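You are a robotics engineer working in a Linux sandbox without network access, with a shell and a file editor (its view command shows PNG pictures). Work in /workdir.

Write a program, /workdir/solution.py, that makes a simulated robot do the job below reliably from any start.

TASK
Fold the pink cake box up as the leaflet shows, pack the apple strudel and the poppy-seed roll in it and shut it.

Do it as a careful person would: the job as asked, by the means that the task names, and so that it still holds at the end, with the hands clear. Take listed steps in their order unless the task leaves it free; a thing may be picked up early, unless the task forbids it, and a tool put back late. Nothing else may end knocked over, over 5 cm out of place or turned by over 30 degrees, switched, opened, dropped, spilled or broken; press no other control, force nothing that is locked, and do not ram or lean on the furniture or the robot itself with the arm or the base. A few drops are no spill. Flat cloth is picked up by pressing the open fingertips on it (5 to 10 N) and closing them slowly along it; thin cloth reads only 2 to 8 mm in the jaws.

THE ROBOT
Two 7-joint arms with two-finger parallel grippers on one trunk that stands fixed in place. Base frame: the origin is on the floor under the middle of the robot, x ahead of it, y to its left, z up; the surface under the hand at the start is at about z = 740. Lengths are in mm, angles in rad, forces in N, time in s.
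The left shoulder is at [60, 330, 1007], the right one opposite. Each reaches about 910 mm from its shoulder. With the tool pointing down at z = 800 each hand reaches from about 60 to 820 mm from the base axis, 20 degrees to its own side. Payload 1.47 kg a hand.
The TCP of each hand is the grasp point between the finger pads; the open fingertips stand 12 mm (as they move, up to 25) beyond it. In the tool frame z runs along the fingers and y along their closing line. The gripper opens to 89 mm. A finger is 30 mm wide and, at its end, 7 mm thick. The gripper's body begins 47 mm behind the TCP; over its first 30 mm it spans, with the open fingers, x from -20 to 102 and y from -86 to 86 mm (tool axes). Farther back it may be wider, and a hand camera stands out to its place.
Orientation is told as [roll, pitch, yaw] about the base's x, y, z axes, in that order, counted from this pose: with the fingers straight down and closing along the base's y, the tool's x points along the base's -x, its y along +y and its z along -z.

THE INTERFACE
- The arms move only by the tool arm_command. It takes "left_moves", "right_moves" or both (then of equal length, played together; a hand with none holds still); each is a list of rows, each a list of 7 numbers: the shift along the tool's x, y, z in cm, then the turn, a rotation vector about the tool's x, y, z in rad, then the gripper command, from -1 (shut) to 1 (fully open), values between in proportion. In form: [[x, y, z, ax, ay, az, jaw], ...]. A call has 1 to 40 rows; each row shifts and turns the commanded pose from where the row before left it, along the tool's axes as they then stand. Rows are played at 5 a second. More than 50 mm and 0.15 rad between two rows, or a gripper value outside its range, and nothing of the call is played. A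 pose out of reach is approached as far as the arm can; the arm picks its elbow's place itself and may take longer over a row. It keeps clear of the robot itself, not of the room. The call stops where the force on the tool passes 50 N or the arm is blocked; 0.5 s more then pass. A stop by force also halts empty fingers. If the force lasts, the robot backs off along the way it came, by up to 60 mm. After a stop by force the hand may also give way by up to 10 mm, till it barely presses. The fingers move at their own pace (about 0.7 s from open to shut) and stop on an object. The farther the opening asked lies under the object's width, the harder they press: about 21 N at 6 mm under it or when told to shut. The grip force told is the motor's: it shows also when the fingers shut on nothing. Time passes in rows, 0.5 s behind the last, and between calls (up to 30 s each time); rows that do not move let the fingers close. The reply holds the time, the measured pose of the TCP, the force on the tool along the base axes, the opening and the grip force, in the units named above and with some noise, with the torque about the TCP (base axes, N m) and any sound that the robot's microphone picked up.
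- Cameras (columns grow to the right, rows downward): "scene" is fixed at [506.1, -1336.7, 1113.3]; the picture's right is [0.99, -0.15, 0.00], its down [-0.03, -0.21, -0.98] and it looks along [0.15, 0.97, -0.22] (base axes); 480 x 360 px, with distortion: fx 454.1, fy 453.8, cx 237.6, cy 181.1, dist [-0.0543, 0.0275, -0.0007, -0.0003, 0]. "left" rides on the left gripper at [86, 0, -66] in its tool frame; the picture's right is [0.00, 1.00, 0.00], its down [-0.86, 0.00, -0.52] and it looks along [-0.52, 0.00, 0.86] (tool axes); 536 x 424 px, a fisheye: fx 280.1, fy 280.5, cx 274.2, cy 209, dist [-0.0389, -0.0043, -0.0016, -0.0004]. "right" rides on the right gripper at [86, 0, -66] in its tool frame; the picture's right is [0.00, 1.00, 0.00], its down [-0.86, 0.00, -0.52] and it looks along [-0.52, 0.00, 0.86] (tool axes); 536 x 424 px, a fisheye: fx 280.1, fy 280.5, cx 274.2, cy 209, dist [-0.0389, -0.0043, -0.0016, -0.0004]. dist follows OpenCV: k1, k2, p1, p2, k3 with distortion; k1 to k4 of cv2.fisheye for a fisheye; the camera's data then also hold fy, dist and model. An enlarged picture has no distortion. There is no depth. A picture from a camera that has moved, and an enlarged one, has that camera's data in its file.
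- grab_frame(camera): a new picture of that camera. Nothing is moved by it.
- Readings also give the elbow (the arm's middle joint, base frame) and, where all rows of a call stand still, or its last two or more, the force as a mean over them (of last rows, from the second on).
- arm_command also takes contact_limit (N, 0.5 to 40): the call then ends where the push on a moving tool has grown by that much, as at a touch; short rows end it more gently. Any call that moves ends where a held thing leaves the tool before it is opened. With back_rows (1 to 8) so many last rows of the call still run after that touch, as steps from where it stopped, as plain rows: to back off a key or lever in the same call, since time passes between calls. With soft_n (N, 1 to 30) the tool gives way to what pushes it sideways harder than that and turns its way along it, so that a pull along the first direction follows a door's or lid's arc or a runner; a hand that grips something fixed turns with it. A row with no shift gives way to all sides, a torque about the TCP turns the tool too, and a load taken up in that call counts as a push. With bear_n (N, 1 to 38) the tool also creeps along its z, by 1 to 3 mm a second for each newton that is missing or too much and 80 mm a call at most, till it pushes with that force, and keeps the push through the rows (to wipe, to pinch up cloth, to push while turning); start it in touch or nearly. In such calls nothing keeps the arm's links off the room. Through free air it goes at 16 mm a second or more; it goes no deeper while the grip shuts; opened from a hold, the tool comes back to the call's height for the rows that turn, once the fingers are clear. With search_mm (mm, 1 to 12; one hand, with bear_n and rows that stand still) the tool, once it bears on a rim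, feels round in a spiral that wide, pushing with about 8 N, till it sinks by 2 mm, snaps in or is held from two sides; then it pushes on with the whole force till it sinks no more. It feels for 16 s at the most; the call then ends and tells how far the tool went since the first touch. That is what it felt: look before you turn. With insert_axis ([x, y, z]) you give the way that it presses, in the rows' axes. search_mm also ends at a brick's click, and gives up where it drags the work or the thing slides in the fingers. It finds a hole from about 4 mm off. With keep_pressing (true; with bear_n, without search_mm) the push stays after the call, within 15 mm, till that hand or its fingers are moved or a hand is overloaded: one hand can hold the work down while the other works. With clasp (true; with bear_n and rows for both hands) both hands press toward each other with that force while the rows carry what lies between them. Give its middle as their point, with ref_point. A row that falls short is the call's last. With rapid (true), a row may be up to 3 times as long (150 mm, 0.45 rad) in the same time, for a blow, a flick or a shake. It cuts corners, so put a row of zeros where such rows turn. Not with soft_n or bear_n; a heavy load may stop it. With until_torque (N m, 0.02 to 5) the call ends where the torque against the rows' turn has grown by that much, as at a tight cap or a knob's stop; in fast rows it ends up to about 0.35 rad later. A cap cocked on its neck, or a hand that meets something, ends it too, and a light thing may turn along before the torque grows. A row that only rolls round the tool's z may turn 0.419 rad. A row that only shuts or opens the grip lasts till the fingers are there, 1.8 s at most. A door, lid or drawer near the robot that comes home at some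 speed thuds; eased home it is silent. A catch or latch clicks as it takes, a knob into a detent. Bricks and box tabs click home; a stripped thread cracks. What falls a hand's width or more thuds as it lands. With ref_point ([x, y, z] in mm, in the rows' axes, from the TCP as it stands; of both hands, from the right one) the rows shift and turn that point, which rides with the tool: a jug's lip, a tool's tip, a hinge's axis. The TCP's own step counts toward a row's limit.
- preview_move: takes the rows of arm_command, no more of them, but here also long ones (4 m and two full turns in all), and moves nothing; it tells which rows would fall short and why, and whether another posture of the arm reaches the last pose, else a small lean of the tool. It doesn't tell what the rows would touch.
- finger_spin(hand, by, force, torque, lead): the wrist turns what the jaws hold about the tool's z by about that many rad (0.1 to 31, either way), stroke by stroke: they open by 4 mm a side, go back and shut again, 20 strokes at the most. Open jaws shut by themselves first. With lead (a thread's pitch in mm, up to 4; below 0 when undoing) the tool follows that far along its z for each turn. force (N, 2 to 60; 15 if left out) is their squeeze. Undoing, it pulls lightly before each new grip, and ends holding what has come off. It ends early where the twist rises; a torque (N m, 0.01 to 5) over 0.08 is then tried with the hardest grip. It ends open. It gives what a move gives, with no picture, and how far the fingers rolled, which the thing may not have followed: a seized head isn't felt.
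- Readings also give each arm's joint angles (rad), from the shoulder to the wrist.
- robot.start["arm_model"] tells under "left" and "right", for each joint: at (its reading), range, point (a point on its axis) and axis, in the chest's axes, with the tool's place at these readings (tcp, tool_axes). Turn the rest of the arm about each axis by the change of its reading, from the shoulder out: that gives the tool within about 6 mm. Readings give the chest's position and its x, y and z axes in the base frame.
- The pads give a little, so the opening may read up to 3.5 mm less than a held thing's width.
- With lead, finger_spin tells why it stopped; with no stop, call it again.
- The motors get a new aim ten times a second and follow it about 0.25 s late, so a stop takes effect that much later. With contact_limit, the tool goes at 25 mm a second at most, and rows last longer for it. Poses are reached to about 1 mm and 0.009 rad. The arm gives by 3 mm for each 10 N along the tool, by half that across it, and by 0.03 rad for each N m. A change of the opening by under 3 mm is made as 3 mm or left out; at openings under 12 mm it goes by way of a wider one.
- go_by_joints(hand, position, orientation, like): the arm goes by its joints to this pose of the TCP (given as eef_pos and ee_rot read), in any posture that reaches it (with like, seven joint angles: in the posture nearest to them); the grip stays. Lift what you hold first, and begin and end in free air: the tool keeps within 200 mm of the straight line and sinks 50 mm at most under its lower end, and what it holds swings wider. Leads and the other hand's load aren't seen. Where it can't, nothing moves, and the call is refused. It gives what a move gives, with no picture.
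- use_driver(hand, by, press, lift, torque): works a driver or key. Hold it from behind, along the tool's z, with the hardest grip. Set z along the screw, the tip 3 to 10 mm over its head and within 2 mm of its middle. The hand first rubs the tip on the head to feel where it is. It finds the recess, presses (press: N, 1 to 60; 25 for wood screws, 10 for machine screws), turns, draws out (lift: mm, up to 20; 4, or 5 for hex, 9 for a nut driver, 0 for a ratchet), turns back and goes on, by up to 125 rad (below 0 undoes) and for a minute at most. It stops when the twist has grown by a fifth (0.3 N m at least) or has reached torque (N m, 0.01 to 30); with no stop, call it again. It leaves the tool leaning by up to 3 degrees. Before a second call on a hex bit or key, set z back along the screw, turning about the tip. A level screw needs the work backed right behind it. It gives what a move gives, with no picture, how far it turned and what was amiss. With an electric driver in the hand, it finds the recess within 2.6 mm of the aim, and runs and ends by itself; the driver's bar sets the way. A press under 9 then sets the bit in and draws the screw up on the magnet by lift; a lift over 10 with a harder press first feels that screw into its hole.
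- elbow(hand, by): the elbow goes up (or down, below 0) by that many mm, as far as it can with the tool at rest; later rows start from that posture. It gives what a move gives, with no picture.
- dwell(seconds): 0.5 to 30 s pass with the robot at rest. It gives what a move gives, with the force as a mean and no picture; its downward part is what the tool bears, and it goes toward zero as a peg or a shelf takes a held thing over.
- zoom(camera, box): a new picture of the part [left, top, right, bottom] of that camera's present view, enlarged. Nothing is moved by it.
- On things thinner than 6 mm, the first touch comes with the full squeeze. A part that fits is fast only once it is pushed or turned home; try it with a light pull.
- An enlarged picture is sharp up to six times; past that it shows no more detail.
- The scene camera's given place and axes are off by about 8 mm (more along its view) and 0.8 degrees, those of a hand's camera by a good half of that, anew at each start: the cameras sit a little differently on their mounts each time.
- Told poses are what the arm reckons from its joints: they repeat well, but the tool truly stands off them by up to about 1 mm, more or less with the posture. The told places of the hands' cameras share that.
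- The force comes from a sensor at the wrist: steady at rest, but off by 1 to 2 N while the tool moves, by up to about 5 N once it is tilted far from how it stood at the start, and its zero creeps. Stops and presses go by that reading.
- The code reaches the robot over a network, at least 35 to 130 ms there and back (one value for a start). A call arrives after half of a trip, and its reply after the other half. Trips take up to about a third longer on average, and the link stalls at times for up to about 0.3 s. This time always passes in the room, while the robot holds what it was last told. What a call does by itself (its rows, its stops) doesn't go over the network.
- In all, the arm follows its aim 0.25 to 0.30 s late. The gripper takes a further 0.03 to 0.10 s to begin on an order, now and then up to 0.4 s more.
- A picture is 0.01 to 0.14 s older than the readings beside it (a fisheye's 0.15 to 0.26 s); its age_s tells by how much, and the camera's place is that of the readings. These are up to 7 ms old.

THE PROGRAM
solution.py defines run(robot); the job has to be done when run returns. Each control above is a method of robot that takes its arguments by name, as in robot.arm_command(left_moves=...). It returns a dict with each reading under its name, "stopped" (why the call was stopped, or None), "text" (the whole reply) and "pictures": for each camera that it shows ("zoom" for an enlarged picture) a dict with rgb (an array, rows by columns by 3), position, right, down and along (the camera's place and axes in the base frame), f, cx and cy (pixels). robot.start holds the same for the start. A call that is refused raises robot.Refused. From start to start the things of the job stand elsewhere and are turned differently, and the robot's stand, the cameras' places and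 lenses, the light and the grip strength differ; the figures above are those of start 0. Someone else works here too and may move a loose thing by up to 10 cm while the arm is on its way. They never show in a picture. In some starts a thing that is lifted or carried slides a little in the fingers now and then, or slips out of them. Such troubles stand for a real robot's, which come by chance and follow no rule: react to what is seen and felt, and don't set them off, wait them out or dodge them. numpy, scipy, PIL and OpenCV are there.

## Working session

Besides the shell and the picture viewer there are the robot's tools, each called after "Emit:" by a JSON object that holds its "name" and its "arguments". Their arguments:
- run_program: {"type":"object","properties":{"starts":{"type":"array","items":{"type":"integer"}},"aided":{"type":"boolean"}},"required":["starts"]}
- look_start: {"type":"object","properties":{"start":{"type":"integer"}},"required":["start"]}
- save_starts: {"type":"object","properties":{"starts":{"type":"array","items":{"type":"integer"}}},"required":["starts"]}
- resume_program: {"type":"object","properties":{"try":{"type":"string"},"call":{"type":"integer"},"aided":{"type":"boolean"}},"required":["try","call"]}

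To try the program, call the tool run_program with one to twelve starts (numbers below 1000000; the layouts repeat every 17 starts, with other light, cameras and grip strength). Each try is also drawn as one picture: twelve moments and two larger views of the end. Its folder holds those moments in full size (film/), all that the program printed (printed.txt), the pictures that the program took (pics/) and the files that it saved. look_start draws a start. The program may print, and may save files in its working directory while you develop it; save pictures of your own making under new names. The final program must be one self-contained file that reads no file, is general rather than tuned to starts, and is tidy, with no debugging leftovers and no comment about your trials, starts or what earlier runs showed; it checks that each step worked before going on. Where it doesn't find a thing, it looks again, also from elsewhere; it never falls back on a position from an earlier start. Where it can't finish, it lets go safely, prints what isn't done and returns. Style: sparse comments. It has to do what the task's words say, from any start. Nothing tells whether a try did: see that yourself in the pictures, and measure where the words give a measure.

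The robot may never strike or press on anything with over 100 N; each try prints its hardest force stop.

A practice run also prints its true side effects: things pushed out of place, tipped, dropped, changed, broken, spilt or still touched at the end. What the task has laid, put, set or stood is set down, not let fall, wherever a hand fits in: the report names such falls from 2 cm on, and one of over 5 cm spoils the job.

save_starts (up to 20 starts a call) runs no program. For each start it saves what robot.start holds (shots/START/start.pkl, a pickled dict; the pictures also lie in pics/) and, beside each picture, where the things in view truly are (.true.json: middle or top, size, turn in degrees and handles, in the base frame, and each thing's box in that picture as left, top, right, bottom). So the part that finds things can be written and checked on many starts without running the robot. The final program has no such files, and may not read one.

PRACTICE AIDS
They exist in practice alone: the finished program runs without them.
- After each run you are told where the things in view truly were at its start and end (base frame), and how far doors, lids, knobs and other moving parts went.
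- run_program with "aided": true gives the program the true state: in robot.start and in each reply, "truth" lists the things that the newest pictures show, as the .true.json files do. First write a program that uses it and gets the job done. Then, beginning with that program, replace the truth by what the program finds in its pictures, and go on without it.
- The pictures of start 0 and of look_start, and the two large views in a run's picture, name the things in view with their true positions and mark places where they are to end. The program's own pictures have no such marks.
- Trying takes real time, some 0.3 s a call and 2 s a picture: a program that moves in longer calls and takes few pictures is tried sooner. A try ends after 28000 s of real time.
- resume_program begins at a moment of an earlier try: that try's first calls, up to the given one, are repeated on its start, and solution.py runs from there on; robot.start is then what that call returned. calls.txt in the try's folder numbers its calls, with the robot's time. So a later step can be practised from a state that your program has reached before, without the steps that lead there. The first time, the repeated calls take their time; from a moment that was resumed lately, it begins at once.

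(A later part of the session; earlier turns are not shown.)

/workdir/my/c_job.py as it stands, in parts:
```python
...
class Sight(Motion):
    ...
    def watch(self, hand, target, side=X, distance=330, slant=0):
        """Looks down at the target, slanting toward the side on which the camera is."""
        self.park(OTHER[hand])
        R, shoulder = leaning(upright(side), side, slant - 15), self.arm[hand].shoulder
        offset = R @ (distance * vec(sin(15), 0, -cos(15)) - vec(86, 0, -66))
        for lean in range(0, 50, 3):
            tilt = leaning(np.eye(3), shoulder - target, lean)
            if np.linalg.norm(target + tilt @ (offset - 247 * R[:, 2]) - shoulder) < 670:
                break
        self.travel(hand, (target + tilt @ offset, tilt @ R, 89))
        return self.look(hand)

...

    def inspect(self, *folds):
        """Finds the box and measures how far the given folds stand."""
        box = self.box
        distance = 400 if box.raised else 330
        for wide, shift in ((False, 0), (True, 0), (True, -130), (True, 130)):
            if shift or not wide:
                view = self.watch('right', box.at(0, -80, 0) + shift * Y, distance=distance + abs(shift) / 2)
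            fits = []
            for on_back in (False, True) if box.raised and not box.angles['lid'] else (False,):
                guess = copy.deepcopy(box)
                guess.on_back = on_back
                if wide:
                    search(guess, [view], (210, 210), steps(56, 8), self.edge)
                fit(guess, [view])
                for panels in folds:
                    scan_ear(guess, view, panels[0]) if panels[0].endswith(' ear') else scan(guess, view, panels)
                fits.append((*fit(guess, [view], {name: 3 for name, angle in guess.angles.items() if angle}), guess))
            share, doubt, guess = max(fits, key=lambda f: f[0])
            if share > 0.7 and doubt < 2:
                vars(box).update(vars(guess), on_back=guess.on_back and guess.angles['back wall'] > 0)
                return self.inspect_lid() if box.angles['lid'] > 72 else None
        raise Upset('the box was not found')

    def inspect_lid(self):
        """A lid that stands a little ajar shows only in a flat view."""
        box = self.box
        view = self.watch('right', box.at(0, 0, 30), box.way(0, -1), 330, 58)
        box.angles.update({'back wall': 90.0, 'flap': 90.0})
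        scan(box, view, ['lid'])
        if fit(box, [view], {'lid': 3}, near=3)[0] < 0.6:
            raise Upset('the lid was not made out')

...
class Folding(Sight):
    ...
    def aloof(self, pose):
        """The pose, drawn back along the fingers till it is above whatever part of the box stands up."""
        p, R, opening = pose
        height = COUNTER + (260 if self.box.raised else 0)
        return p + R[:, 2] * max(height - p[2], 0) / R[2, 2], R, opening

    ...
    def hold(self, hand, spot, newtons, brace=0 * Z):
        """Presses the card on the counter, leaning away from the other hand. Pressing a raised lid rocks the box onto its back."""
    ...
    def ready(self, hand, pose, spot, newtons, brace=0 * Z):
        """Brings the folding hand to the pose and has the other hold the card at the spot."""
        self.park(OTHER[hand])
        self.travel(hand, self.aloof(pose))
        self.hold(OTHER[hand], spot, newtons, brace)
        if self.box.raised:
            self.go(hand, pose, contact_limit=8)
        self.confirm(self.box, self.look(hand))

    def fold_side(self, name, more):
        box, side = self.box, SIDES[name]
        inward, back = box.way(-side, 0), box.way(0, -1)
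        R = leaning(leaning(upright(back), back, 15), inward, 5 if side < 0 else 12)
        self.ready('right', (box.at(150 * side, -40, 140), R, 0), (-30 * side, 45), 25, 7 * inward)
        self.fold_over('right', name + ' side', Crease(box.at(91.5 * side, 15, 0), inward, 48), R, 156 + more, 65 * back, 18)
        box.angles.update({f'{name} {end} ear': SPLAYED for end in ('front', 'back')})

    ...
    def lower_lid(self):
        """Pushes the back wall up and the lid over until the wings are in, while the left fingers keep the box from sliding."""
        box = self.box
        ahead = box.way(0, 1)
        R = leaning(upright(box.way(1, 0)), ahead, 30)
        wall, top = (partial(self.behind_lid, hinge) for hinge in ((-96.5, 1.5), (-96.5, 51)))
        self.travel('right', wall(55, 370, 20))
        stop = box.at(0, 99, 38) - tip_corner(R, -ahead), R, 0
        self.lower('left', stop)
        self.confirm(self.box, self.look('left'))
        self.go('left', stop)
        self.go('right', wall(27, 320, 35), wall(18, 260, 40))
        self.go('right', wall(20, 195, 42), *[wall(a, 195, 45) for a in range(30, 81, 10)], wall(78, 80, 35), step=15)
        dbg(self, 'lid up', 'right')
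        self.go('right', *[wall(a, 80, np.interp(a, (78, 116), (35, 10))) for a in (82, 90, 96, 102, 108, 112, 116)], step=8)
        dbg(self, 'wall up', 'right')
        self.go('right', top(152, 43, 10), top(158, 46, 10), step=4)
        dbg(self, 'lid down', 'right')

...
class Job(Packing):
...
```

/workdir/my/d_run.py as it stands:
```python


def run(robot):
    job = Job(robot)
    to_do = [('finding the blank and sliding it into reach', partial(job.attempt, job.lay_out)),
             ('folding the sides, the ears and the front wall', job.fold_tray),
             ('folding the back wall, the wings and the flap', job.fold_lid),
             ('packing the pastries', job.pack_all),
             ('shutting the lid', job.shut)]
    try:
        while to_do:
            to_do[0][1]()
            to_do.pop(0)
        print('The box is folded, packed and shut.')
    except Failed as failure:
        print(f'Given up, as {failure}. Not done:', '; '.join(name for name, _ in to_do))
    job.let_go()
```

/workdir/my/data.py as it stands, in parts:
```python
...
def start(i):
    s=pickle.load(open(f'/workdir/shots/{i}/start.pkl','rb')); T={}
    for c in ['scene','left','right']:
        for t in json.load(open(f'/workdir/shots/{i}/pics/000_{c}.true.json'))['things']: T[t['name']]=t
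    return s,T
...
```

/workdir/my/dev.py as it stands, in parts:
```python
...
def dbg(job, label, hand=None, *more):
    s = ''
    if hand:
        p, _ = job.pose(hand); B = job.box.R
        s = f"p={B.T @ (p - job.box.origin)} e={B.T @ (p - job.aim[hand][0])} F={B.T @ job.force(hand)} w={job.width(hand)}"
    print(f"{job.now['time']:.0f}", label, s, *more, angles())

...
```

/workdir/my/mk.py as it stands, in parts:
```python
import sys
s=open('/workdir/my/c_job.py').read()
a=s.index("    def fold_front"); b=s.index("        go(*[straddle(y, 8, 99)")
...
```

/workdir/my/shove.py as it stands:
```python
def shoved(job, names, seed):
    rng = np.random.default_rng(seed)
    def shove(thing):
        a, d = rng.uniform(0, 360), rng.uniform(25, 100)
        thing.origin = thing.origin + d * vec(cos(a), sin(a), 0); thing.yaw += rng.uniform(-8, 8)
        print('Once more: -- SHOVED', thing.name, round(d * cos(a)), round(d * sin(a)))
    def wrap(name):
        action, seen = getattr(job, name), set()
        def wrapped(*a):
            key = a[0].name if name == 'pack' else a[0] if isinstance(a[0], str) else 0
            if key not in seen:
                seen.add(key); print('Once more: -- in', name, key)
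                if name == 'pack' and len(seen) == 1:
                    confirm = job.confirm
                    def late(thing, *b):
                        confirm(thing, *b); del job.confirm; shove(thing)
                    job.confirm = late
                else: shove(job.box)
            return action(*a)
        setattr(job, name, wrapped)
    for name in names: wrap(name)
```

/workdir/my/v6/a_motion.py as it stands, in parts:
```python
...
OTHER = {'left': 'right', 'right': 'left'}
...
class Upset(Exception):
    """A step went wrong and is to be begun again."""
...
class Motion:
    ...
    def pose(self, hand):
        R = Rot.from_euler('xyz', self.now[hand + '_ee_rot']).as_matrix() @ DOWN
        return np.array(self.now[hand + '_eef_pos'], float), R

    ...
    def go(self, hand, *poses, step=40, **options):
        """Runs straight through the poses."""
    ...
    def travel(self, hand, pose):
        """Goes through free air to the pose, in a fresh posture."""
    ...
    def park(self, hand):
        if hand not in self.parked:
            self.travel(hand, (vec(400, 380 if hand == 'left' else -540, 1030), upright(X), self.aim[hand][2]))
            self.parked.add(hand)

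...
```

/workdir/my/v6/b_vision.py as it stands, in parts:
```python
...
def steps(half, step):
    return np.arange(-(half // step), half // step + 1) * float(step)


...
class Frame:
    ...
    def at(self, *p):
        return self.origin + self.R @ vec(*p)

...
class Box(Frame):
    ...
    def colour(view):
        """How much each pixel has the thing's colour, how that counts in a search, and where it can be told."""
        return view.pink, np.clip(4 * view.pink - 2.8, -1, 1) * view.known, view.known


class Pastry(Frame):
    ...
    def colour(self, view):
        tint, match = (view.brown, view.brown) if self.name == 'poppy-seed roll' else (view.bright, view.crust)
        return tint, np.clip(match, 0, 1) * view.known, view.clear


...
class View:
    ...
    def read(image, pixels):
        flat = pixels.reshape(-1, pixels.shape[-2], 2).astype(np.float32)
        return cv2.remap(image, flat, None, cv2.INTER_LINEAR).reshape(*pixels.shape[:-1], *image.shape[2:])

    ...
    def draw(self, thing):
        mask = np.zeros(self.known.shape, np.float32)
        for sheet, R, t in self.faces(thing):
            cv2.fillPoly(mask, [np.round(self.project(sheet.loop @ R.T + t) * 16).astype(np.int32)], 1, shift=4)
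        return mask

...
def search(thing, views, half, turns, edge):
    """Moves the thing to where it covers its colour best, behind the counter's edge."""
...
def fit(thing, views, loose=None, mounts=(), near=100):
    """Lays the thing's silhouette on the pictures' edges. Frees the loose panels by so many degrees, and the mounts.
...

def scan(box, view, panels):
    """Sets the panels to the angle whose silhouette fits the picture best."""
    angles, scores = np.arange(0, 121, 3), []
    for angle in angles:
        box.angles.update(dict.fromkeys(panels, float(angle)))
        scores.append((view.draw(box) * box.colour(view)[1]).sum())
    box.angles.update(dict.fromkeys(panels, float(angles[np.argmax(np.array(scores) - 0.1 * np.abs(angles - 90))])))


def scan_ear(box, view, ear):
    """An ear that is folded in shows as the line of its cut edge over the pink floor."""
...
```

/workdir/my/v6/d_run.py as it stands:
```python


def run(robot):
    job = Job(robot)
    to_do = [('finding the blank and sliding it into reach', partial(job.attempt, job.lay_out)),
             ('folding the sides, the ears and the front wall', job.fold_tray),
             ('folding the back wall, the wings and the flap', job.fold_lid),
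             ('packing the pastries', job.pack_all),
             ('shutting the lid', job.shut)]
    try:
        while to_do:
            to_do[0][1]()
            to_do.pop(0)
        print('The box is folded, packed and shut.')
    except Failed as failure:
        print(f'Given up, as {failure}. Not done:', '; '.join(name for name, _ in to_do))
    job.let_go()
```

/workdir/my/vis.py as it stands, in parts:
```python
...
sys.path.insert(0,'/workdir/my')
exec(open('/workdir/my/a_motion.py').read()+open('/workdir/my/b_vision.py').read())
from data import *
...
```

Emit:
{"name": "run_program", "arguments": {"starts": [8,10,11,12], "aided": true}}

```text
start 8: the program ran to its end; ended at 364 s after 208 calls; force stops 0; side effects: none; picture: runs/089_start8/film.png
truly, at the start (base frame, mm): pink cake box middle [637.0, -379.0, 741.0], turned 139.0 degrees; apple strudel middle [598.0, 17.0, 769.0], turned 93.0 degrees; pink cake box inside top [636.0, -380.0, 743.0], turned 139.0 degrees; poppy-seed roll middle [594.0, 101.0, 769.0], turned 93.0 degrees; cooling board middle [596.0, 59.0, 747.0], turned 93.0 degrees; pink cake box right back ear middle [471.0, -394.0, 741.0], turned to 0.0 degrees (shut 90.0, open 0.0); pink cake box right side middle [550.0, -303.0, 741.0], turned to 0.0 degrees (shut 90.0, open 0.0); pink cake box right lid wing middle [401.0, -491.0, 741.0], turned to 0.0 degrees (shut 90.0, open 0.0); pink cake box back wall middle [558.0, -470.0, 741.0], turned to -0.0 degrees (shut 90.0, open 0.0); pink cake box right front ear middle [630.0, -210.0, 741.0], turned to -0.0 degrees (shut 90.0, open 0.0); pink cake box lid middle [483.0, -558.0, 741.0], turned to 0.0 degrees (shut 90.0, open 0.0); pink cake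 box front wall middle [716.0, -287.0, 741.0], turned to -0.0 degrees (shut 90.0, open 0.0)
truly, at the end (base frame, mm): pink cake box middle [521.0, -254.0, 741.0], turned 180.0 degrees; apple strudel middle [598.0, 17.0, 769.0], turned 93.0 degrees; pink cake box inside top [521.0, -256.0, 743.0], turned 180.0 degrees; poppy-seed roll middle [594.0, 101.0, 769.0], turned 93.0 degrees; pink cake box right lid wing middle [413.0, -493.0, 742.0], turned to 0.1 degrees (shut 90.0, open 0.0); pink cake box right back ear middle [413.0, -369.0, 766.0], turned to -35.8 degrees (shut 90.0, open 0.0); pink cake box lid middle [519.0, -491.0, 742.0], turned to -0.0 degrees (shut 90.0, open 0.0); pink cake box lid flap middle [519.0, -602.0, 742.0], turned to 0.1 degrees (shut 90.0, open 0.0); pink cake box back wall middle [520.0, -375.0, 742.0], turned to 0.0 degrees (shut 90.0, open 0.0); pink cake box left lid wing middle [625.0, -495.0, 742.0], turned to 0.2 degrees (shut 90.0, open 0.0); pink cake box right side middle [430.0, -254.0, 766.0], turned to 90.8 degrees (shut 90.0, open 0.0); pink cake box left back ear middle [636.0, -375.0, 742.0], turned to 0.1 degrees (shut 90.0, open 0.0)
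truly, parts that move: pink cake box right back ear turns from 90 (shut) to 0 (open) degrees: 0 at the start, -68.1 to 0.2 on the way, -35.8 at the end; pink cake box right side turns from 90 (shut) to 0 (open) degrees: 0 at the start, -0.1 to 157.6 on the way, 90.8 at the end; pink cake box right lid wing turns from 90 (shut) to 0 (open) degrees: 0 at the start, 0 to 0.1 on the way, 0.1 at the end; pink cake box back wall turns from 90 (shut) to 0 (open) degrees: -0 at the start, -0.1 to 0.1 on the way, 0 at the end; pink cake box right front ear turns from 90 (shut) to 0 (open) degrees: -0 at the start, -68.2 to 0.1 on the way, -35.8 at the end; pink cake box lid turns from 90 (shut) to 0 (open) degrees: 0 at the start, -0.1 to 0.1 on the way, -0 at the end; pink cake box front wall turns from 90 (shut) to 0 (open) degrees: -0 at the start, -0.1 to 0.1 on the way, 0 at the end; pink cake box lid flap turns from 90 (shut) to 0 (open) degrees: 0 at the start, 0 to 0.1 on the way, 0.1 at the end
Once more: -- in fold_side near
Once more: -- SHOVED pink cake box 24 50
Once more: the pink cake box has moved
Once more: -- in fold_side far
Once more: -- SHOVED pink cake box -3 -64
Once more: the pink cake box has moved
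Once more: the pink cake box has moved
Once more: the pink cake box has moved
Once more: the pink cake box has moved
Once more: the pink cake box has moved
Given up, as the far side does not stay folded. Not done: folding the sides, the ears and the front wall; folding the back wall, the wings and the flap; packing the pastries; shutting the lid

start 10: the program ran to its end; ended at 942 s after 449 calls; force stops 0; side effects: none; picture: runs/089_start10/film.png
truly, at the start (base frame, mm): pink cake box middle [547.0, -302.0, 741.0], turned 169.0 degrees; apple strudel middle [711.0, 74.0, 769.0], turned 178.0 degrees; pink cake box inside top [547.0, -304.0, 743.0], turned 169.0 degrees; poppy-seed roll middle [627.0, 77.0, 769.0], turned 178.0 degrees; pink cake box right back ear middle [412.0, -399.0, 741.0], turned to 0.0 degrees (shut 90.0, open 0.0); pink cake box right side middle [434.0, -281.0, 741.0], turned to 0.0 degrees (shut 90.0, open 0.0); pink cake box back wall middle [525.0, -421.0, 741.0], turned to -0.0 degrees (shut 90.0, open 0.0); pink cake box right lid wing middle [399.0, -518.0, 741.0], turned to 0.0 degrees (shut 90.0, open 0.0); pink cake box lid middle [504.0, -534.0, 741.0], turned to 0.0 degrees (shut 90.0, open 0.0); folded green t-shirt middle [648.0, 670.0, 771.0], turned -89.0 degrees; pink cake box right front ear middle [456.0, -160.0, 741.0], turned to -0.0 degrees (shut 90.0, open 0.0); pink cake box left back ear middle [639.0, -442.0, 741.0], turned to 0.0 degrees (shut 90.0, open 0.0); folded blue t-shirt middle [640.0, 661.0, 750.0], turned -91.0 degrees; pink cake box front wall middle [570.0, -183.0, 741.0], turned to -0.0 degrees (shut 90.0, open 0.0); pink cake box left side middle [661.0, -323.0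, 741.0], turned to 0.0 degrees (shut 90.0, open 0.0); pink cake box left lid wing middle [607.0, -557.0, 741.0], turned to 0.0 degrees (shut 90.0, open 0.0)
truly, at the end (base frame, mm): pink cake box middle [513.0, -148.0, 741.0], turned -180.0 degrees; apple strudel middle [711.0, 74.0, 769.0], turned 178.0 degrees; pink cake box inside top [513.0, -149.0, 743.0], turned -180.0 degrees; poppy-seed roll middle [627.0, 77.0, 769.0], turned 178.0 degrees; pink cake box lid flap middle [514.0, -477.0, 835.0], turned to 0.3 degrees (shut 90.0, open 0.0); pink cake box right lid wing middle [427.0, -370.0, 813.0], turned to 90.7 degrees (shut 90.0, open 0.0); pink cake box lid middle [514.0, -374.0, 794.0], turned to -1.4 degrees (shut 90.0, open 0.0); pink cake box left lid wing middle [619.0, -377.0, 795.0], turned to 0.3 degrees (shut 90.0, open 0.0); pink cake box right back ear middle [449.0, -244.0, 765.0], turned to 84.0 degrees (shut 90.0, open 0.0); pink cake box back wall middle [513.0, -267.0, 751.0], turned to 23.0 degrees (shut 90.0, open 0.0); pink cake box left back ear middle [578.0, -243.0, 765.0], turned to 84.2 degrees (shut 90.0, open 0.0)
truly, parts that move: pink cake box right back ear turns from 90 (shut) to 0 (open) degrees: 0 at the start, -68 to 164.7 on the way, 84 at the end; pink cake box right side turns from 90 (shut) to 0 (open) degrees: 0 at the start, -0.3 to 157.6 on the way, 89.9 at the end; pink cake box back wall turns from 90 (shut) to 0 (open) degrees: -0 at the start, -0.1 to 90.6 on the way, 23 at the end; pink cake box right lid wing turns from 90 (shut) to 0 (open) degrees: 0 at the start, -0.2 to 155.8 on the way, 90.7 at the end; pink cake box lid turns from 90 (shut) to 0 (open) degrees: 0 at the start, -2.1 to 0.4 on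 the way, -1.4 at the end; pink cake box right front ear turns from 90 (shut) to 0 (open) degrees: -0 at the start, -68.1 to 162.2 on the way, 89.6 at the end; pink cake box left back ear turns from 90 (shut) to 0 (open) degrees: 0 at the start, -75.8 to 164.8 on the way, 84.2 at the end; pink cake box front wall turns from 90 (shut) to 0 (open) degrees: -0 at the start, -0.1 to 90.8 on the way, 89.4 at the end
Once more: -- in fold_side near
Once more: -- SHOVED pink cake box -80 29
Once more: the pink cake box has moved
Once more: -- in fold_side far
Once more: -- SHOVED pink cake box 22 -83
Once more: the pink cake box has moved
Once more: -- in fold_ears back
Once more: -- SHOVED pink cake box -9 42
Once more: the pink cake box has moved
Once more: -- in fold_ears front
Once more: -- SHOVED pink cake box 88 -6
Once more: the pink cake box has moved
Once more: -- in fold_front 0
Once more: -- SHOVED pink cake box 32 -57
Once more: the pink cake box has moved
Once more: -- in fold_back_wall 0
Once more: -- SHOVED pink cake box 75 -2
Once more: the pink cake box has moved
Once more: -- in fold_near_wing 0
Once more: -- SHOVED pink cake box 32 20
Once more: the pink cake box has moved
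Once more: -- in fold_far_wing 0
Once more: -- SHOVED pink cake box 72 -45
Once more: the pink cake box has moved
Once more: the pink cake box has moved
Given up, as the far wing does not stay folded. Not done: folding the back wall, the wings and the flap; packing the pastries; shutting the lid

start 11: the program ran to its end; ended at 1056 s after 498 calls; force stops 0; side effects: none; picture: runs/089_start11/film.png
truly, at the start (base frame, mm): pink cake box middle [560.0, -107.0, 741.0], turned 157.0 degrees; apple strudel middle [594.0, 257.0, 769.0], turned 1.0 degrees; pink cake box inside top [560.0, -109.0, 743.0], turned 157.0 degrees; poppy-seed roll middle [678.0, 259.0, 769.0], turned 1.0 degrees; cooling board middle [636.0, 258.0, 747.0], turned 1.0 degrees; pink cake box inner wall middle [628.0, 54.0, 741.0], turned to 0.0 degrees (shut 90.0, open 0.0); pink cake box right front ear middle [501.0, 50.0, 741.0], turned to -0.0 degrees (shut 90.0, open 0.0); pink cake box wall top middle [618.0, 29.0, 741.0], turned to -0.0 degrees (shut 90.0, open 0.0); pink cake box front wall middle [607.0, 4.0, 741.0], turned to -0.0 degrees (shut 90.0, open 0.0); pink cake box right back ear middle [407.0, -174.0, 741.0], turned to 0.0 degrees (shut 90.0, open 0.0); pink cake box right side middle [454.0, -63.0, 741.0], turned to 0.0 degrees (shut 90.0, open 0.0); pink cake box right lid wing middle [370.0, -287.0, 741.0], turned to 0.0 degrees (shut 90.0, open 0.0); pink cake box back wall middle [514.0, -219.0, 741.0], turned to -0.0 degrees (shut 90.0, open 0.0); pink cake box left front ear middle [714.0, -39.0, 741.0], turned to -0.0 degrees (shut 90.0, open 0.0); pink cake box lid middle [469.0, -325.0, 741.0], turned to 0.0 degrees (shut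 90.0, open 0.0); leaven crock middle [960.0, 350.0, 821.0], turned -90.0 degrees
truly, at the end (base frame, mm): pink cake box middle [540.0, -125.0, 741.0], turned 179.0 degrees; pink cake box inside top [540.0, -127.0, 743.0], turned 179.0 degrees; pink cake box lid flap middle [536.0, -446.0, 853.0], turned to 0.2 degrees (shut 90.0, open 0.0); pink cake box right lid wing middle [450.0, -340.0, 822.0], turned to 90.8 degrees (shut 90.0, open 0.0); pink cake box lid middle [537.0, -347.0, 804.0], turned to -1.4 degrees (shut 90.0, open 0.0); pink cake box left lid wing middle [643.0, -351.0, 806.0], turned to 0.3 degrees (shut 90.0, open 0.0); pink cake box right back ear middle [474.0, -220.0, 765.0], turned to 84.7 degrees (shut 90.0, open 0.0); pink cake box back wall middle [539.0, -243.0, 753.0], turned to 27.5 degrees (shut 90.0, open 0.0)
truly, parts that move: pink cake box inner wall turns from 90 (shut) to 0 (open) degrees: 0 at the start, 0 to 109.5 on the way, 86.3 at the end; pink cake box right front ear turns from 90 (shut) to 0 (open) degrees: -0 at the start, -69.3 to 165.1 on the way, 89.6 at the end; pink cake box wall top turns from 90 (shut) to 0 (open) degrees: -0 at the start, -0 to 97.6 on the way, 92.9 at the end; pink cake box front wall turns from 90 (shut) to 0 (open) degrees: -0 at the start, -0 to 90.8 on the way, 89.4 at the end; pink cake box right back ear turns from 90 (shut) to 0 (open) degrees: 0 at the start, -69.2 to 166.6 on the way, 84.7 at the end; pink cake box right side turns from 90 (shut) to 0 (open) degrees: 0 at the start, 0 to 158 on the way, 90.1 at the end; pink cake box right lid wing turns from 90 (shut) to 0 (open) degrees: 0 at the start, 0 to 155.9 on the way, 90.8 at the end; pink cake box back wall turns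 from 90 (shut) to 0 (open) degrees: -0 at the start, -0.2 to 90.5 on the way, 27.5 at the end
Once more: -- in fold_side near
Once more: -- SHOVED pink cake box -20 52
Once more: the pink cake box has moved
Once more: -- in fold_side far
Once more: -- SHOVED pink cake box 34 44
Once more: the pink cake box has moved
Once more: -- in fold_ears back
Once more: -- SHOVED pink cake box -37 56
Once more: the pink cake box has moved
Once more: -- in fold_ears front
Once more: -- SHOVED pink cake box -58 -2
Once more: the pink cake box has moved
Once more: -- in fold_front 0
Once more: -- SHOVED pink cake box -58 81
Once more: the pink cake box has moved
Once more: -- in fold_back_wall 0
Once more: -- SHOVED pink cake box 1 57
Once more: the pink cake box has moved
Once more: -- in fold_near_wing 0
Once more: -- SHOVED pink cake box -37 -59
Once more: the pink cake box has moved
Once more: -- in fold_far_wing 0
Once more: -- SHOVED pink cake box 18 -41
Once more: the pink cake box has moved
Given up, as the far wing does not stay folded. Not done: folding the back wall, the wings and the flap; packing the pastries; shutting the lid

start 12: the program ran to its end; ended at 1078 s after 501 calls; force stops 0; side effects: none; picture: runs/089_start12/film.png
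truly, at the start (base frame, mm): pink cake box middle [641.0, -218.0, 741.0], turned 174.0 degrees; apple strudel middle [583.0, 194.0, 769.0], turned 48.0 degrees; pink cake box inside top [640.0, -220.0, 743.0], turned 174.0 degrees; poppy-seed roll middle [639.0, 256.0, 769.0], turned 48.0 degrees; folded green t-shirt middle [648.0, 770.0, 771.0], turned -89.0 degrees; pink cake box right side middle [526.0, -205.0, 741.0], turned to 0.0 degrees (shut 90.0, open 0.0); pink cake box right back ear middle [512.0, -325.0, 741.0], turned to 0.0 degrees (shut 90.0, open 0.0); folded blue t-shirt middle [640.0, 761.0, 750.0], turned -91.0 degrees; pink cake box right front ear middle [539.0, -84.0, 741.0], turned to -0.0 degrees (shut 90.0, open 0.0); pink cake box right lid wing middle [509.0, -444.0, 741.0], turned to 0.0 degrees (shut 90.0, open 0.0); pink cake box back wall middle [627.0, -338.0, 741.0], turned to -0.0 degrees (shut 90.0, open 0.0)
truly, at the end (base frame, mm): pink cake box middle [511.0, -126.0, 741.0], turned -180.0 degrees; apple strudel middle [583.0, 194.0, 769.0], turned 48.0 degrees; pink cake box inside top [511.0, -128.0, 743.0], turned -180.0 degrees; poppy-seed roll middle [639.0, 256.0, 769.0], turned 48.0 degrees; pink cake box lid flap middle [513.0, -447.0, 854.0], turned to 0.2 degrees (shut 90.0, open 0.0); pink cake box right lid wing middle [424.0, -342.0, 823.0], turned to 84.9 degrees (shut 90.0, open 0.0); pink cake box lid middle [512.0, -347.0, 804.0], turned to -1.5 degrees (shut 90.0, open 0.0); pink cake box left lid wing middle [599.0, -342.0, 823.0], turned to 92.2 degrees (shut 90.0, open 0.0); cooling board middle [611.0, 225.0, 747.0], turned 48.0 degrees; pink cake box right back ear middle [447.0, -222.0, 765.0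], turned to 84.4 degrees (shut 90.0, open 0.0); pink cake box back wall middle [512.0, -244.0, 753.0], turned to 27.8 degrees (shut 90.0, open 0.0)
truly, parts that move: pink cake box right side turns from 90 (shut) to 0 (open) degrees: 0 at the start, 0 to 157.5 on the way, 90 at the end; pink cake box right back ear turns from 90 (shut) to 0 (open) degrees: 0 at the start, -67.7 to 164.4 on the way, 84.4 at the end; pink cake box right front ear turns from 90 (shut) to 0 (open) degrees: -0 at the start, -67.7 to 162.8 on the way, 89.6 at the end; pink cake box right lid wing turns from 90 (shut) to 0 (open) degrees: 0 at the start, -0.1 to 157.7 on the way, 84.9 at the end; pink cake box back wall turns from 90 (shut) to 0 (open) degrees: -0 at the start, -0.1 to 90.5 on the way, 27.8 at the end; pink cake box lid flap turns from 90 (shut) to 0 (open) degrees: 0 at the start, 0 to 0.3 on the way, 0.2 at the end; pink cake box lid turns from 90 (shut) to 0 (open) degrees: 0 at the start, -1.9 to 0.1 on the way, -1.5 at the end; pink cake box left lid wing turns from 90 (shut) to 0 (open) degrees: 0 at the start, 0 to 158.3 on the way, 92.2 at the end
Once more: -- in fold_side near
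Once more: -- SHOVED pink cake box -47 -51
Once more: the pink cake box has moved
Once more: -- in fold_side far
Once more: -- SHOVED pink cake box 26 9
Once more: the pink cake box has moved
Once more: -- in fold_ears back
Once more: -- SHOVED pink cake box -15 -84
Once more: the pink cake box has moved
Once more: -- in fold_ears front
Once more: -- SHOVED pink cake box -32 30
Once more: the pink cake box has moved
Once more: -- in fold_front 0
Once more: -- SHOVED pink cake box -77 26
Once more: the pink cake box has moved
Once more: -- in fold_back_wall 0
Once more: -- SHOVED pink cake box 47 13
Once more: the pink cake box has moved
Once more: -- in fold_near_wing 0
Once more: -- SHOVED pink cake box -12 45
Once more: it found no way there; nothing moved
Once more: -- in fold_far_wing 0
Once more: -- SHOVED pink cake box 60 34
Once more: the pink cake box has moved
Once more: -- in fold_flap 0
Once more: -- SHOVED pink cake box -43 -44
Once more: the pink cake box has moved
Given up, as the flap does not stay folded. Not done: folding the back wall, the wings and the flap; packing the pastries; shutting the lid
```

```bash
cd /workdir; cat > my/lg.sh <<'EOF'
#!/bin/bash
# lg.sh RUN from-regex nlines
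awk -v r="$2" '$0~r{f=1} f' /workdir/runs/$1*/log.txt | sed 's/inner wall=[0-9\/]* *//; s/\(near\|far\) \(front\|back\) ear=[0-9\/]* *//g; s/; the commanded pose.*//' | head -${3:-40} | cut -c1-${4:-160}
EOF
chmod +x my/lg.sh; my/lg.sh 089_start8 'fold_side near' 30; echo; my/lg.sh 089_start11 'fold_far_wing' 40
```

```text
Once more: -- in fold_side near
Once more: -- SHOVED pink cake box 24 50
193 hold p=[32.1 42.9 30.5] e=[12.5 -4.1 26.9] F=[ 7.7 -0.5 24.2] w=0.0  |519 -255 -1
    v17 pink  share=0.00 doubt=2.7 err=[24.2 50.7  0.1]
Once more: the pink cake box has moved
    v18 pink  share=1.00 doubt=0.7 err=[-0.3  0.9 -0.7]
217 hold p=[32.6 42.5 30.6] e=[10.9 -3.8 26.5] F=[ 4.9  0.9 24.5] w=0.0  |519 -255 -1
    v19 pink  share=1.01 doubt=1.3 err=[ 1.7 -1.1 -0.8]
221 catch p=[-143.6   23.1   26.4] e=[-9.2  0.7 -3.3] F=[-13.9   1.1   2.4] w=0.0 1.1  |519 -255 -1
224 pried p=[-118.9   22.1   66.8] e=[-5.4 -0.4  0.6] F=[-11.2  -1.7   8.7] w=0.0 3.9 Rside=58 |521 -256 -1
235 over p=[-54.3 -41.3  44.6] e=[0.6 0.5 3.5] F=[-2.5  2.5  8.3] w=0.0 Rbear=-68 Rfear=-68 Rside=158 |521 -256 0
    v20 pink  share=1.00 doubt=0.7 err=[ 0.2  0.8 -0.9] 
Once more: -- in fold_side far
Once more: -- SHOVED pink cake box -3 -64
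259 hold p=[-27.4  42.1  30.5] e=[-0.4 -8.4 23.8] F=[-6.   0.8 24.3] w=0.0 Rbear=-36 Rfear=-36 Rside=91 |520 -256 0
    v21 pink  share=0.37 doubt=1.8 err=[  1.  -62.7  -1.9]
Once more: the pink cake box has moved
    v22 pink  share=0.96 doubt=0.8 err=[ 2.2  0.5 -1.1] far side=46/0
283 hold p=[-27.4  42.2  30.9] e=[-0.3 -8.3 22.3] F=[-6.9  0.6 24.5] w=0.0  |520 -256 0
    v23 pink  share=0.29 doubt=1.9 err=[ 1.  2. -1.]
Once more: the pink cake box has moved
    v24 pink  share=0.94 doubt=0.8 err=[ 1.6  0.2 -1.1] far side=45/0
308 hold p=[-27.1  41.9  30.8] e=[-0.1 -8.6 22.2] F=[-6.5  0.9 24.4] w=0.0  |521 -256 0
    v25 pink  share=0.34 doubt=2.0 err=[ 0.8  2.8 -1.1]
Once more: the pink cake box has moved
    v26 pink  share=0.94 doubt=0.8 err=[ 0.7  0.5 -1.2] far side=46/0
329 hold p=[-27.   41.9  30.8] e=[ 0.1 -8.6 22.2] F=[-6.2  1.6 24.6] w=0.0  |521 -255 0
    v27 pink  share=0.34 doubt=2.0 err=[ 0.8  2.  -1.1]
Once more: the pink cake box has moved
    v28 pink  share=0.93 doubt=0.8 err=[ 1.   1.1 -1.2] far side=47/0

Once more: -- in fold_far_wing 0
Once more: -- SHOVED pink cake box 18 -41
799 hold p=[ -30.9 -183.2   30.6] e=[-0.3 -9.1 27.3] F=[-7.   1.  24.8] w=0.0 Rlidwing=91 bwall=32 |539 -141 -1 z=793.0 tilt=32
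    v48 pink  share=0.16 doubt=2.2 err=[ 16.3 -41.   -4.3] 
Once more: the pink cake box has moved
    v49 pink  share=0.86 doubt=1.2 err=[-0.6  2.1  0.3] far wing=48/0
    v49 pink  share=0.18 doubt=3.2 err=[ 16.9 -70.2  -7.4] far wing=18/0
844 hold p=[ -28.5 -186.6   30.6] e=[-0.5 -8.2 25.5] F=[-6.6  1.7 25. ] w=0.0 bwall=29 |539 -137 -1 z=788.0 tilt=29
    v50 pink  share=0.59 doubt=1.2 err=[-0.7 -0.3  0.2] far wing=48/0
861 over p=[  55.2 -251.8   39. ] e=[-0.  -0.3  0.2] F=[ 0.5 -0.1  0.1] w=0.0  |539 -137 -1 z=788.0 tilt=29
    v51 pink  share=0.92 doubt=1.1 err=[-0.6  0.9  0.3] far wing=51/0
    v51 pink  share=0.33 doubt=3.1 err=[10.2  2.5 -6.4] far side=94/90 far wing=18/0
901 hold p=[ -28.3 -186.8   30.8] e=[-0.2 -8.4 25.7] F=[-6.3  1.4 25.5] w=0.0  |539 -137 -1 z=787.0 tilt=28
    v52 pink  share=0.62 doubt=1.0 err=[-0.6 -0.3  0.3] far wing=51/0
918 over p=[  54.8 -251.    38.9] e=[-0.3  0.4  0.1] F=[0.4 0.  0.3] w=0.0  |539 -137 -1 z=787.0 tilt=28
    v53 pink  share=0.99 doubt=1.1 err=[-1.2  1.   0.3] far wing=42/0
    v53 pink  share=0.33 doubt=3.3 err=[ 9.9  3.9 -6.4] far side=94/90 far wing=21/0
957 hold p=[ -28.5 -186.3   30.9] e=[-0.4 -7.9 25.8] F=[-6.2  1.6 25.1] w=0.0 bwall=27 |540 -137 -1 z=786.0 tilt=27
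    v54 pink  share=0.61 doubt=1.0 err=[-1.1  0.8  0.3] far wing=42/0
975 over p=[  55.  -251.6   39. ] e=[-0.1 -0.1  0.2] F=[0.6 0.2 0.4] w=0.0  |540 -137 -1 z=786.0 tilt=27
    v55 pink  share=0.98 doubt=1.0 err=[-1.1  0.5  0.3] far wing=39/0
    v55 pink  share=0.34 doubt=3.5 err=[ 8.3 -0.7 -6. ] far wing=21/0
1015 hold p=[ -28.8 -186.6   30.7] e=[-0.7 -8.2 25.7] F=[-6.2  1.3 24.9] w=0.0  |540 -137 -1 z=786.0 tilt=27
    v56 pink  share=0.61 doubt=1.0 err=[-1.2  0.4  0.4] far wing=39/0
1033 over p=[  55.3 -251.9   38.5] e=[ 0.2 -0.5 -0.3] F=[0.7 0.1 0.6] w=0.0  |540 -137 -1 z=786.0 tilt=27
    v57 pink  share=1.00 doubt=1.0 err=[-0.7  0.3  0.4] far wing=42/0
    v57 pink  share=0.32 doubt=3.1 err=[ 8.4  0.8 -5.9] far side=94/90 far wing=15/0
Given up, as the far wing does not stay folded. Not done: folding the back wall, the wings and the flap; packing the pastries; shutting the lid
```

```bash
cd /workdir; my/lg.sh 089_start10 'fold_near_wing' 50; echo;  my/lg.sh 089_start12 'fold_near_wing' 70 | grep -v -E "catch|share=0.[0-4]"
```

```text
Once more: -- in fold_near_wing 0
Once more: -- SHOVED pink cake box 32 20
581 hold p=[  38.9 -226.4   29.8] e=[11.4 -2.4 16.9] F=[ 6.6  0.2 25.1] w=0.0  |511 -164 0 z=794.0 tilt=33
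    v39 pink  share=0.04 doubt=2.4 err=[30.4 18.2 -3.3] 
Once more: the pink cake box has moved
    v40 pink  share=0.30 doubt=2.8 err=[10.7 -7.7 -6.4] back wall=28/33 near wing=89/0
    v40 pink  share=1.00 doubt=1.3 err=[-1.2 -1.8  0.2] 
629 hold p=[  39.  -226.4   29.7] e=[11.  -2.5 16.2] F=[ 6.3  0.3 24.5] w=0.0  |511 -164 0 z=794.0 tilt=33
    v41 pink  share=0.98 doubt=1.3 err=[-1.5 -3.8 -0.1] 
641 catch p=[-129.  -200.8   26.1] e=[-17.3  -4.7  -1.3] F=[-14.3   4.9   2.5] w=0.0 0.7  |511 -164 0 z=794.0 tilt=33
643 pried p=[-106.1 -200.4   62.7] e=[-8.5 -4.8  8.5] F=[-8.8  4.4 10.1] w=0.0 3.7 Rlidwing=66 |511 -164 0 z=794.0 tilt=33
654 over p=[ -58.7 -201.8   44.3] e=[-1.3 -2.4  4.6] F=[-0.4  0.6  3.5] w=0.0 Rlidwing=156 |511 -164 0 z=794.0 tilt=33
    v42 pink  share=0.24 doubt=2.8 err=[18.5  9.8 -9.7] near wing=102/91
    v42 pink  share=0.99 doubt=1.2 err=[-0.3 -2.2  0.2] 
Once more: -- in fold_far_wing 0
Once more: -- SHOVED pink cake box 72 -45
694 hold p=[ -34.1 -179.    29.9] e=[ -1.  -11.8  30.9] F=[-6.2  0.6 25. ] w=0.0 Rlidwing=91 bwall=22 Lbear=84 |511 -156 0 z=779.0 tilt=23
    v43 pink  share=0.01 doubt=2.7 err=[ 70.5 -47.4  -3.6] back wall=32/22
Once more: the pink cake box has moved
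    v44 pink  share=0.25 doubt=4.5 err=[26.8  0.8  0.2] back wall=39/23 far wing=93/0
    v44 pink  share=0.17 doubt=5.3 err=[ 28.3 -55.9   2.5] back wall=33/23 far wing=78/0
    v44 pink  share=0.89 doubt=1.2 err=[0.1 0.9 0.3] far wing=31/0
    v44 pink  share=0.30 doubt=2.1 err=[ -7.2 -56.8   1.2] back wall=32/23
742 hold p=[ -28.7 -186.1   31.3] e=[ -2.8 -11.4  27.3] F=[-6.3 -0.4 24.2] w=0.0  |512 -156 0 z=779.0 tilt=23
    v45 pink  share=0.22 doubt=1.8 err=[0.6 0.5 1.4] far wing=31/0
Once more: the pink cake box has moved
    v46 pink  share=0.90 doubt=1.2 err=[-0.6  0.3  0.1] far wing=45/0
    v46 pink  share=0.32 doubt=4.4 err=[-8.2 -4.9  6.8] far side=94/90 far wing=41/0
788 hold p=[ -28.8 -186.4   31.2] e=[ -3.2 -11.8  27.3] F=[-6.3  0.8 25.3] w=0.0  |512 -156 0 z=779.0 tilt=23
    v47 pink  share=0.55 doubt=1.1 err=[-0.4 -1.3  0.3] far wing=45/0
806 over p=[  55.3 -251.3   39.6] e=[0.3 0.  0.6] F=[ 1.1 -0.4  1.7] w=0.0  |512 -156 0 z=780.0 tilt=23
    v48 pink  share=1.00 doubt=1.1 err=[-0.3  0.3  0.1] far wing=39/0
    v48 pink  share=0.32 doubt=3.1 err=[-3.6  1.7 -1. ] front wall=95/89 near side=95/90 near wing=87/91 far wing=18/0
844 hold p=[ -29.3 -186.1   31.1] e=[ -3.3 -11.1  27. ] F=[-6.8  1.5 24.7] w=0.0 innerwall=86 |512 -156 0 z=779.0 tilt=23
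    v49 pink  share=0.52 doubt=1.1 err=[-0.1 -1.4  0.3] far wing=39/0
862 over p=[  54.9 -251.7   39.4] e=[-0.1 -0.4  0.4] F=[ 0.9 -0.6  1.6] w=0.0  |513 -156 0 z=779.0 tilt=23
    v50 pink  share=0.97 doubt=1.1 err=[-0.7  0.7  0.1] far wing=42/0
    v50 pink  share=0.30 doubt=3.8 err=[-7.4 -9.6  7.2] far wing=47/0
903 hold p=[ -29.  -185.8   31.1] e=[ -3.2 -10.9  27.1] F=[-7.7  2.5 26. ] w=0.0  |513 -156 0 z=779.0 tilt=23
    v51 pink  share=0.48 doubt=1.2 err=[-0.6 -1.   0.3] far wing=42/0
920 over p=[  54.5 -250.7   39.5] e=[-0.5  0.6  0.5] F=[ 1.4 -0.4  1.5] w=0.0  |513 -156 0 z=779.0 tilt=23
    v52 pink  share=0.96 doubt=1.1 err=[-0.4  0.5  0.1] far wing=42/0
    v52 pink  share=0.31 doubt=2.9 err=[-4.8  2.3 -0.4] front wall=96/89 near side=95/90 far wing=18/0
Given up, as the far wing does not stay folded. Not done: folding the back wall, the wings and the flap; packing the pastries; shutting the lid

Once more: -- in fold_near_wing 0
Once more: -- SHOVED pink cake box -12 45
Once more: it found no way there; nothing moved
    v41 pink  share=0.99 doubt=1.3 err=[-0.8 -0.4 -0.1] 
660 hold p=[  39.2 -226.9   30. ] e=[11.  -3.  17.8] F=[ 6.3  0.6 25.4] w=0.0  |511 -141 1 z=794.0 tilt=33
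    v42 pink  share=0.91 doubt=1.1 err=[-1.1  0.2 -0.1] 
673 pried p=[-107.5 -203.3   61.1] e=[-9.5 -4.6  6.6] F=[-10.    0.5   7.5] w=0.0 5.3 Rlidwing=61 |511 -141 1 z=794.0 tilt=33
684 over p=[ -56.8 -204.8   43.6] e=[-0.9 -2.3  3.7] F=[-0.6 -2.3  3.2] w=0.0 Rlidwing=158 |511 -141 1 z=794.0 tilt=33
    v43 pink  share=1.00 doubt=1.2 err=[-0.1  0.4 -0.1] 
Once more: -- in fold_far_wing 0
Once more: -- SHOVED pink cake box 60 34
723 hold p=[ -28.2 -187.5   30.8] e=[-0.2 -8.2 25.3] F=[-7.5  2.7 24.4] w=0.0 Rlidwing=92 |511 -141 1 z=794.0 tilt=33
Once more: the pink cake box has moved
    v45 pink  share=0.99 doubt=1.3 err=[-0.3  1.  -0. ] 
770 hold p=[ -27.9 -187.8   30.8] e=[-1.  -8.5 25.4] F=[-6.3  1.6 24.1] w=0.0  |511 -140 1 z=793.0 tilt=33
    v46 pink  share=0.80 doubt=1.2 err=[0.8 0.  0.1] 
783 pried p=[ 106.2 -200.9   59.6] e=[ 9.1 -1.1 10.1] F=[11.6 -0.5  8.2] w=0.0 3.7 Llidwing=58 |511 -141 1 z=793.0 tilt=33
794 over p=[  55.2 -251.2   41.4] e=[2.2 0.1 2.3] F=[2.8 0.7 2.3] w=0.0 Llidwing=158 |512 -141 1 z=793.0 tilt=33
    v47 pink  share=0.99 doubt=1.3 err=[-0.4  0.  -0.3] 
Once more: -- in fold_flap 0
Once more: -- SHOVED pink cake box -43 -44
834 hold p=[ -28.2 -186.6   34. ] e=[ 6.2 -3.8 28.5] F=[ 0.8  8.2 27.4] w=0.0 Rlidwing=90 Llidwing=92 walltop=93 |512 -141 0 z=792.0 tilt=32
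Once more: the pink cake box has moved
    v49 pink  share=0.92 doubt=1.2 err=[ 0.   0.3 -0.4] flap=23/0
879 hold p=[ -27.7 -187.9   30.8] e=[ 6.5 -2.6 24.6] F=[-0.6  6.5 23.3] w=0.0 Rlidwing=85 bwall=29 |512 -138 0 z=788.0 tilt=29
    v50 pink  share=0.87 doubt=1.2 err=[ 1.  -3.6 -0.2] flap=23/0
897 over p=[ -18.4 -308.5   52.5] e=[-0.  -0.5 -0.2] F=[-0.5  0.1 -0.1] w=0.0  |512 -138 0 z=788.0 tilt=29
    v51 pink  share=0.96 doubt=1.2 err=[ 0.3  0.2 -0.3] flap=35/0
933 hold p=[ -27.4 -188.5   30.8] e=[ 6.6 -3.3 24.6] F=[-0.   4.9 23.7] w=0.0 Rbear=84 |512 -137 0 z=787.0 tilt=28
    v52 pink  share=0.59 doubt=1.7 err=[ 0.7  0.2 -0. ] flap=35/0
951 over p=[ -18.7 -308.1   52.6] e=[-0.3 -0.2 -0.1] F=[-0.7  0.1  0. ] w=0.0  |512 -138 0 z=787.0 tilt=28
    v53 pink  share=0.96 doubt=1.2 err=[-0.2  0.9 -0.2] flap=36/0
987 hold p=[ -27.9 -187.8   30.9] e=[ 6.2 -2.7 24.7] F=[-0.6  6.8 24.7] w=0.0  |512 -138 0 z=787.0 tilt=28
    v54 pink  share=0.62 doubt=1.7 err=[0.3 1.  0.1] flap=36/0
1004 over p=[ -18.5 -308.1   53.1] e=[-0.2 -0.1  0.4] F=[-0.6  0.2 -0.2] w=0.0  |512 -138 0 z=787.0 tilt=28
    v55 pink  share=0.95 doubt=1.2 err=[ 0.4  0.4 -0.1] flap=38/0
1041 hold p=[ -28.1 -188.2   30.9] e=[ 6.  -3.1 24.7] F=[-1.4  5.6 24.5] w=0.0  |511 -138 0 z=787.0 tilt=28
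    v56 pink  share=0.64 doubt=1.6 err=[1.1 0.6 0.2] flap=38/0
1058 over p=[ -18.2 -307.5   52.8] e=[0.1 0.4 0.1] F=[-0.5  0.2 -0.3] w=0.0  |511 -138 0 z=787.0 tilt=28
    v57 pink  share=0.96 doubt=1.2 err=[ 0.3  0.5 -0.1] flap=38/0
Given up, as the flap does not stay folded. Not done: folding the back wall, the wings and the flap; packing the pastries; shutting the lid
```

```bash
cd /workdir; grep -n -B3 "fold_near_wing" runs/089_start12/log.txt | cut -c1-150; awk '$2>600 && $2<650' runs/089_start12/calls.txt; cat my/kin.py | head -40
```

```text
100-608 back p=[ -0.4  43.4 207.8] e=[-0.5  0.5  0.5] F=[ 0.1  0.1 -0.5] w=0.0 Rbear=86 bwall=33 Lbear=86 |511 -141 1 z=795.0 tilt=33
101-    v40 pink  share=0.59 doubt=2.0 err=[ 0.6 -0.5 -0.3] inner wall=90/86 back wall=0/33
102-    v40 pink  share=0.99 doubt=1.3 err=[ 0.  -0.9 -0.2] inner wall=90/86
103:Once more: -- in fold_near_wing 0
322 600.2 s arm_command
323 605.8 s dwell
324 608.1 s arm_command
325 610.1 s arm_command
326 611.8 s go_by_joints
327 613.4 s arm_command
328 614.9 s arm_command
329 616.7 s go_by_joints
330 618.4 s arm_command
331 619.5 s dwell
332 619.6 s grab_frame
333 623.1 s go_by_joints
334 626.0 s go_by_joints
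335 629.0 s go_by_joints
336 631.9 s go_by_joints
337 633.0 s dwell
338 633.1 s grab_frame
339 637.0 s go_by_joints
340 638.9 s go_by_joints
341 643.5 s go_by_joints
342 645.2 s arm_command
def rotv(v):
    a=np.sqrt(v@v)
    if a<1e-12: return np.eye(3)
    x,y,z=v/a; K=np.array([[0,-z,y],[z,0,-x],[-y,x,0]])
    return np.eye(3)+np.sin(a)*K+(1-np.cos(a))*K@K
def logr(R): return Rot.from_matrix(R).as_rotvec()
class Arm:
    def __init__(s,m,chest):
        s.at=np.array(m['at']); s.lim=np.array(m['range']); s.pt=np.array(m['point'])+chest; s.ax=np.array(m['axis'],float)
        s.ax/=np.linalg.norm(s.ax,axis=1)[:,None]
        s.tcp=np.array(m['tcp'])+chest; s.R=Rot.from_matrix(np.array(m['tool_axes']).T).as_matrix(); s.sg=np.sign(s.ax[0,2])
    def fk(s,q):
        R=np.eye(3); t=np.zeros(3); P=[];A=[]
        for i in range(7):
            P.append(R@s.pt[i]+t); A.append(R@s.ax[i])
            E=rotv(s.ax[i]*(q[i]-s.at[i])); t=t+R@(s.pt[i]-E@s.pt[i]); R=R@E
        return R@s.tcp+t,R@s.R,np.array(P),np.array(A)
    def ik(s,p,R,q,pull=0.0,it=60):
        q=np.array(q,float)
        for k in range(it):
            p0,R0_,P,A=s.fk(q)
            e=np.r_[(p-p0)/300,logr(R@R0_.T)]
            J=np.vstack([np.cross(A,p0-P).T/300,A.T])
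            Ji=J.T@np.linalg.inv(J@J.T+1e-4*np.eye(6))
            d=Ji@e
            if pull and k<it-15:
                g=np.zeros(7); g[2]=-q[2]; g[4]=-0.5*q[4]
                d+=pull*(np.eye(7)-Ji@J)@g
            elif np.abs(e).max()<2e-4: break
            q+=d*min(1,0.4/(np.abs(d).max()+1e-9))
        return q,np.abs(e).max()
    def posture(s,p,R):
        w=p-247*R[:,2]-s.pt[0]; az=np.arctan2(w[1],w[0])
        q7=(az-np.arctan2(R[1,0],R[0,0])+np.pi)%(2*np.pi)-np.pi
        return s.ik(p,R,[s.sg*az,0.3,0,1.5,0,1.2,s.sg*q7],pull=0.4)
```

```bash
cd /workdir; python3 - <<'EOF'
s=open('/workdir/my/c_job.py').read()
def rep(a,b):
    global s
    assert s.count(a)==1,(a,s.count(a))
    s=s.replace(a,b)
rep('''        self.park(OTHER[hand])
        self.travel(hand, self.aloof(pose))
        self.hold(OTHER[hand], spot, newtons, brace)
        if self.box.raised:
            self.go(hand, pose, contact_limit=8)
''','''        if self.box.raised:
            self.park(hand)
            self.hold(OTHER[hand], spot, newtons, brace)
            self.travel(hand, self.aloof(pose))
            self.go(hand, pose, contact_limit=8)
            dbg(self, 'still', OTHER[hand])
        else:
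            self.park(OTHER[hand])
            self.travel(hand, pose)
            self.hold(OTHER[hand], spot, newtons, brace)
''')
rep('''        self.go('right', wall(27, 320, 35), wall(18, 260, 40))
        self.go('right', wall(20, 195, 42), *[wall(a, 195, 45) for a in range(30, 81, 10)]''','''        self.go('right', wall(22, 320, 35), wall(12, 260, 40))
        self.go('right', wall(14, 195, 42), *[wall(a, 195, 45) for a in range(20, 81, 10)]''')
old=s[s.index('    def inspect(self, *folds):'):s.index('    def inspect_lid(self):')]
new='''    def inspect(self, *folds):
        """Finds the box and measures the given folds. In one view alone, a flat panel may look like a half raised one."""
        box = self.box
        distance = 400 if box.raised else 330
        spots = [(0, -80)] + [(-120, -200)] * any(not panels[0].endswith(' ear') for panels in folds)
        for wide, shift in ((False, 0), (True, 0), (True, -130), (True, 130)):
            if shift or not wide:
                views = [self.watch('right', box.at(*spot, 0) + shift * Y, distance=distance + abs(shift) / 2) for spot in spots]
            fits = []
            for on_back in (False, True) if box.raised and not box.angles['lid'] else (False,):
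                guess = copy.deepcopy(box)
                guess.on_back = on_back
                if wide:
                    search(guess, views, (210, 210), steps(56, 8), self.edge)
                fit(guess, views)
                for panels in folds:
                    scan_ear(guess, views[0], panels[0]) if panels[0].endswith(' ear') else scan(guess, views, panels)
                fits.append((*fit(guess, views, {name: 3 for name, angle in guess.angles.items() if angle}), guess))
            share, doubt, guess = max(fits, key=lambda f: f[0])
            if share > 0.7 and doubt < 2:
                vars(box).update(vars(guess), on_back=guess.on_back and guess.angles['back wall'] > 0)
                return self.inspect_lid() if box.angles['lid'] > 72 else None
        raise Upset('the box was not found')

'''
rep(old,new)
rep("scan(box, view, ['lid'])","scan(box, [view], ['lid'])")
open('/workdir/my/c_job.py','w').write(s)
s=open('/workdir/my/b_vision.py').read()
rep('''def scan(box, view, panels):
    """Sets the panels to the angle whose silhouette fits the picture best."""
    angles, scores = np.arange(0, 121, 3), []
''','''def scan(box, views, panels):
    """Sets the panels to the angle whose silhouette fits the pictures best."""
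    angles, scores, maps = np.arange(0, 121, 3), [], [box.colour(view)[1] for view in views]
''')
rep("scores.append((view.draw(box) * box.colour(view)[1]).sum())","scores.append(sum((view.draw(box) * match).sum() for view, match in zip(views, maps)))")
open('/workdir/my/b_vision.py','w').write(s)
EOF
sed -i "s/print('Once more: -- SHOVED'/print('  -- SHOVED'/; s/print('Once more: -- in'/print('  -- in'/" my/shove.py
cat > my/shovebuild.sh <<'EOF'
#!/bin/bash
cd /workdir
(cat my/shove.py; sed "s/    job = Job(robot)/    job = Job(robot); shoved(job, ${1:-('fold_side','fold_ears','fold_front','fold_back_wall','fold_near_wing','fold_far_wing','fold_flap','pack','shut_lid')}, int(abs(robot.start['left_eef_pos'][0])*10))/" my/d_run.py) | my/build.sh
EOF
chmod +x my/shovebuild.sh; my/shovebuild.sh
```

```text
(no output)
```

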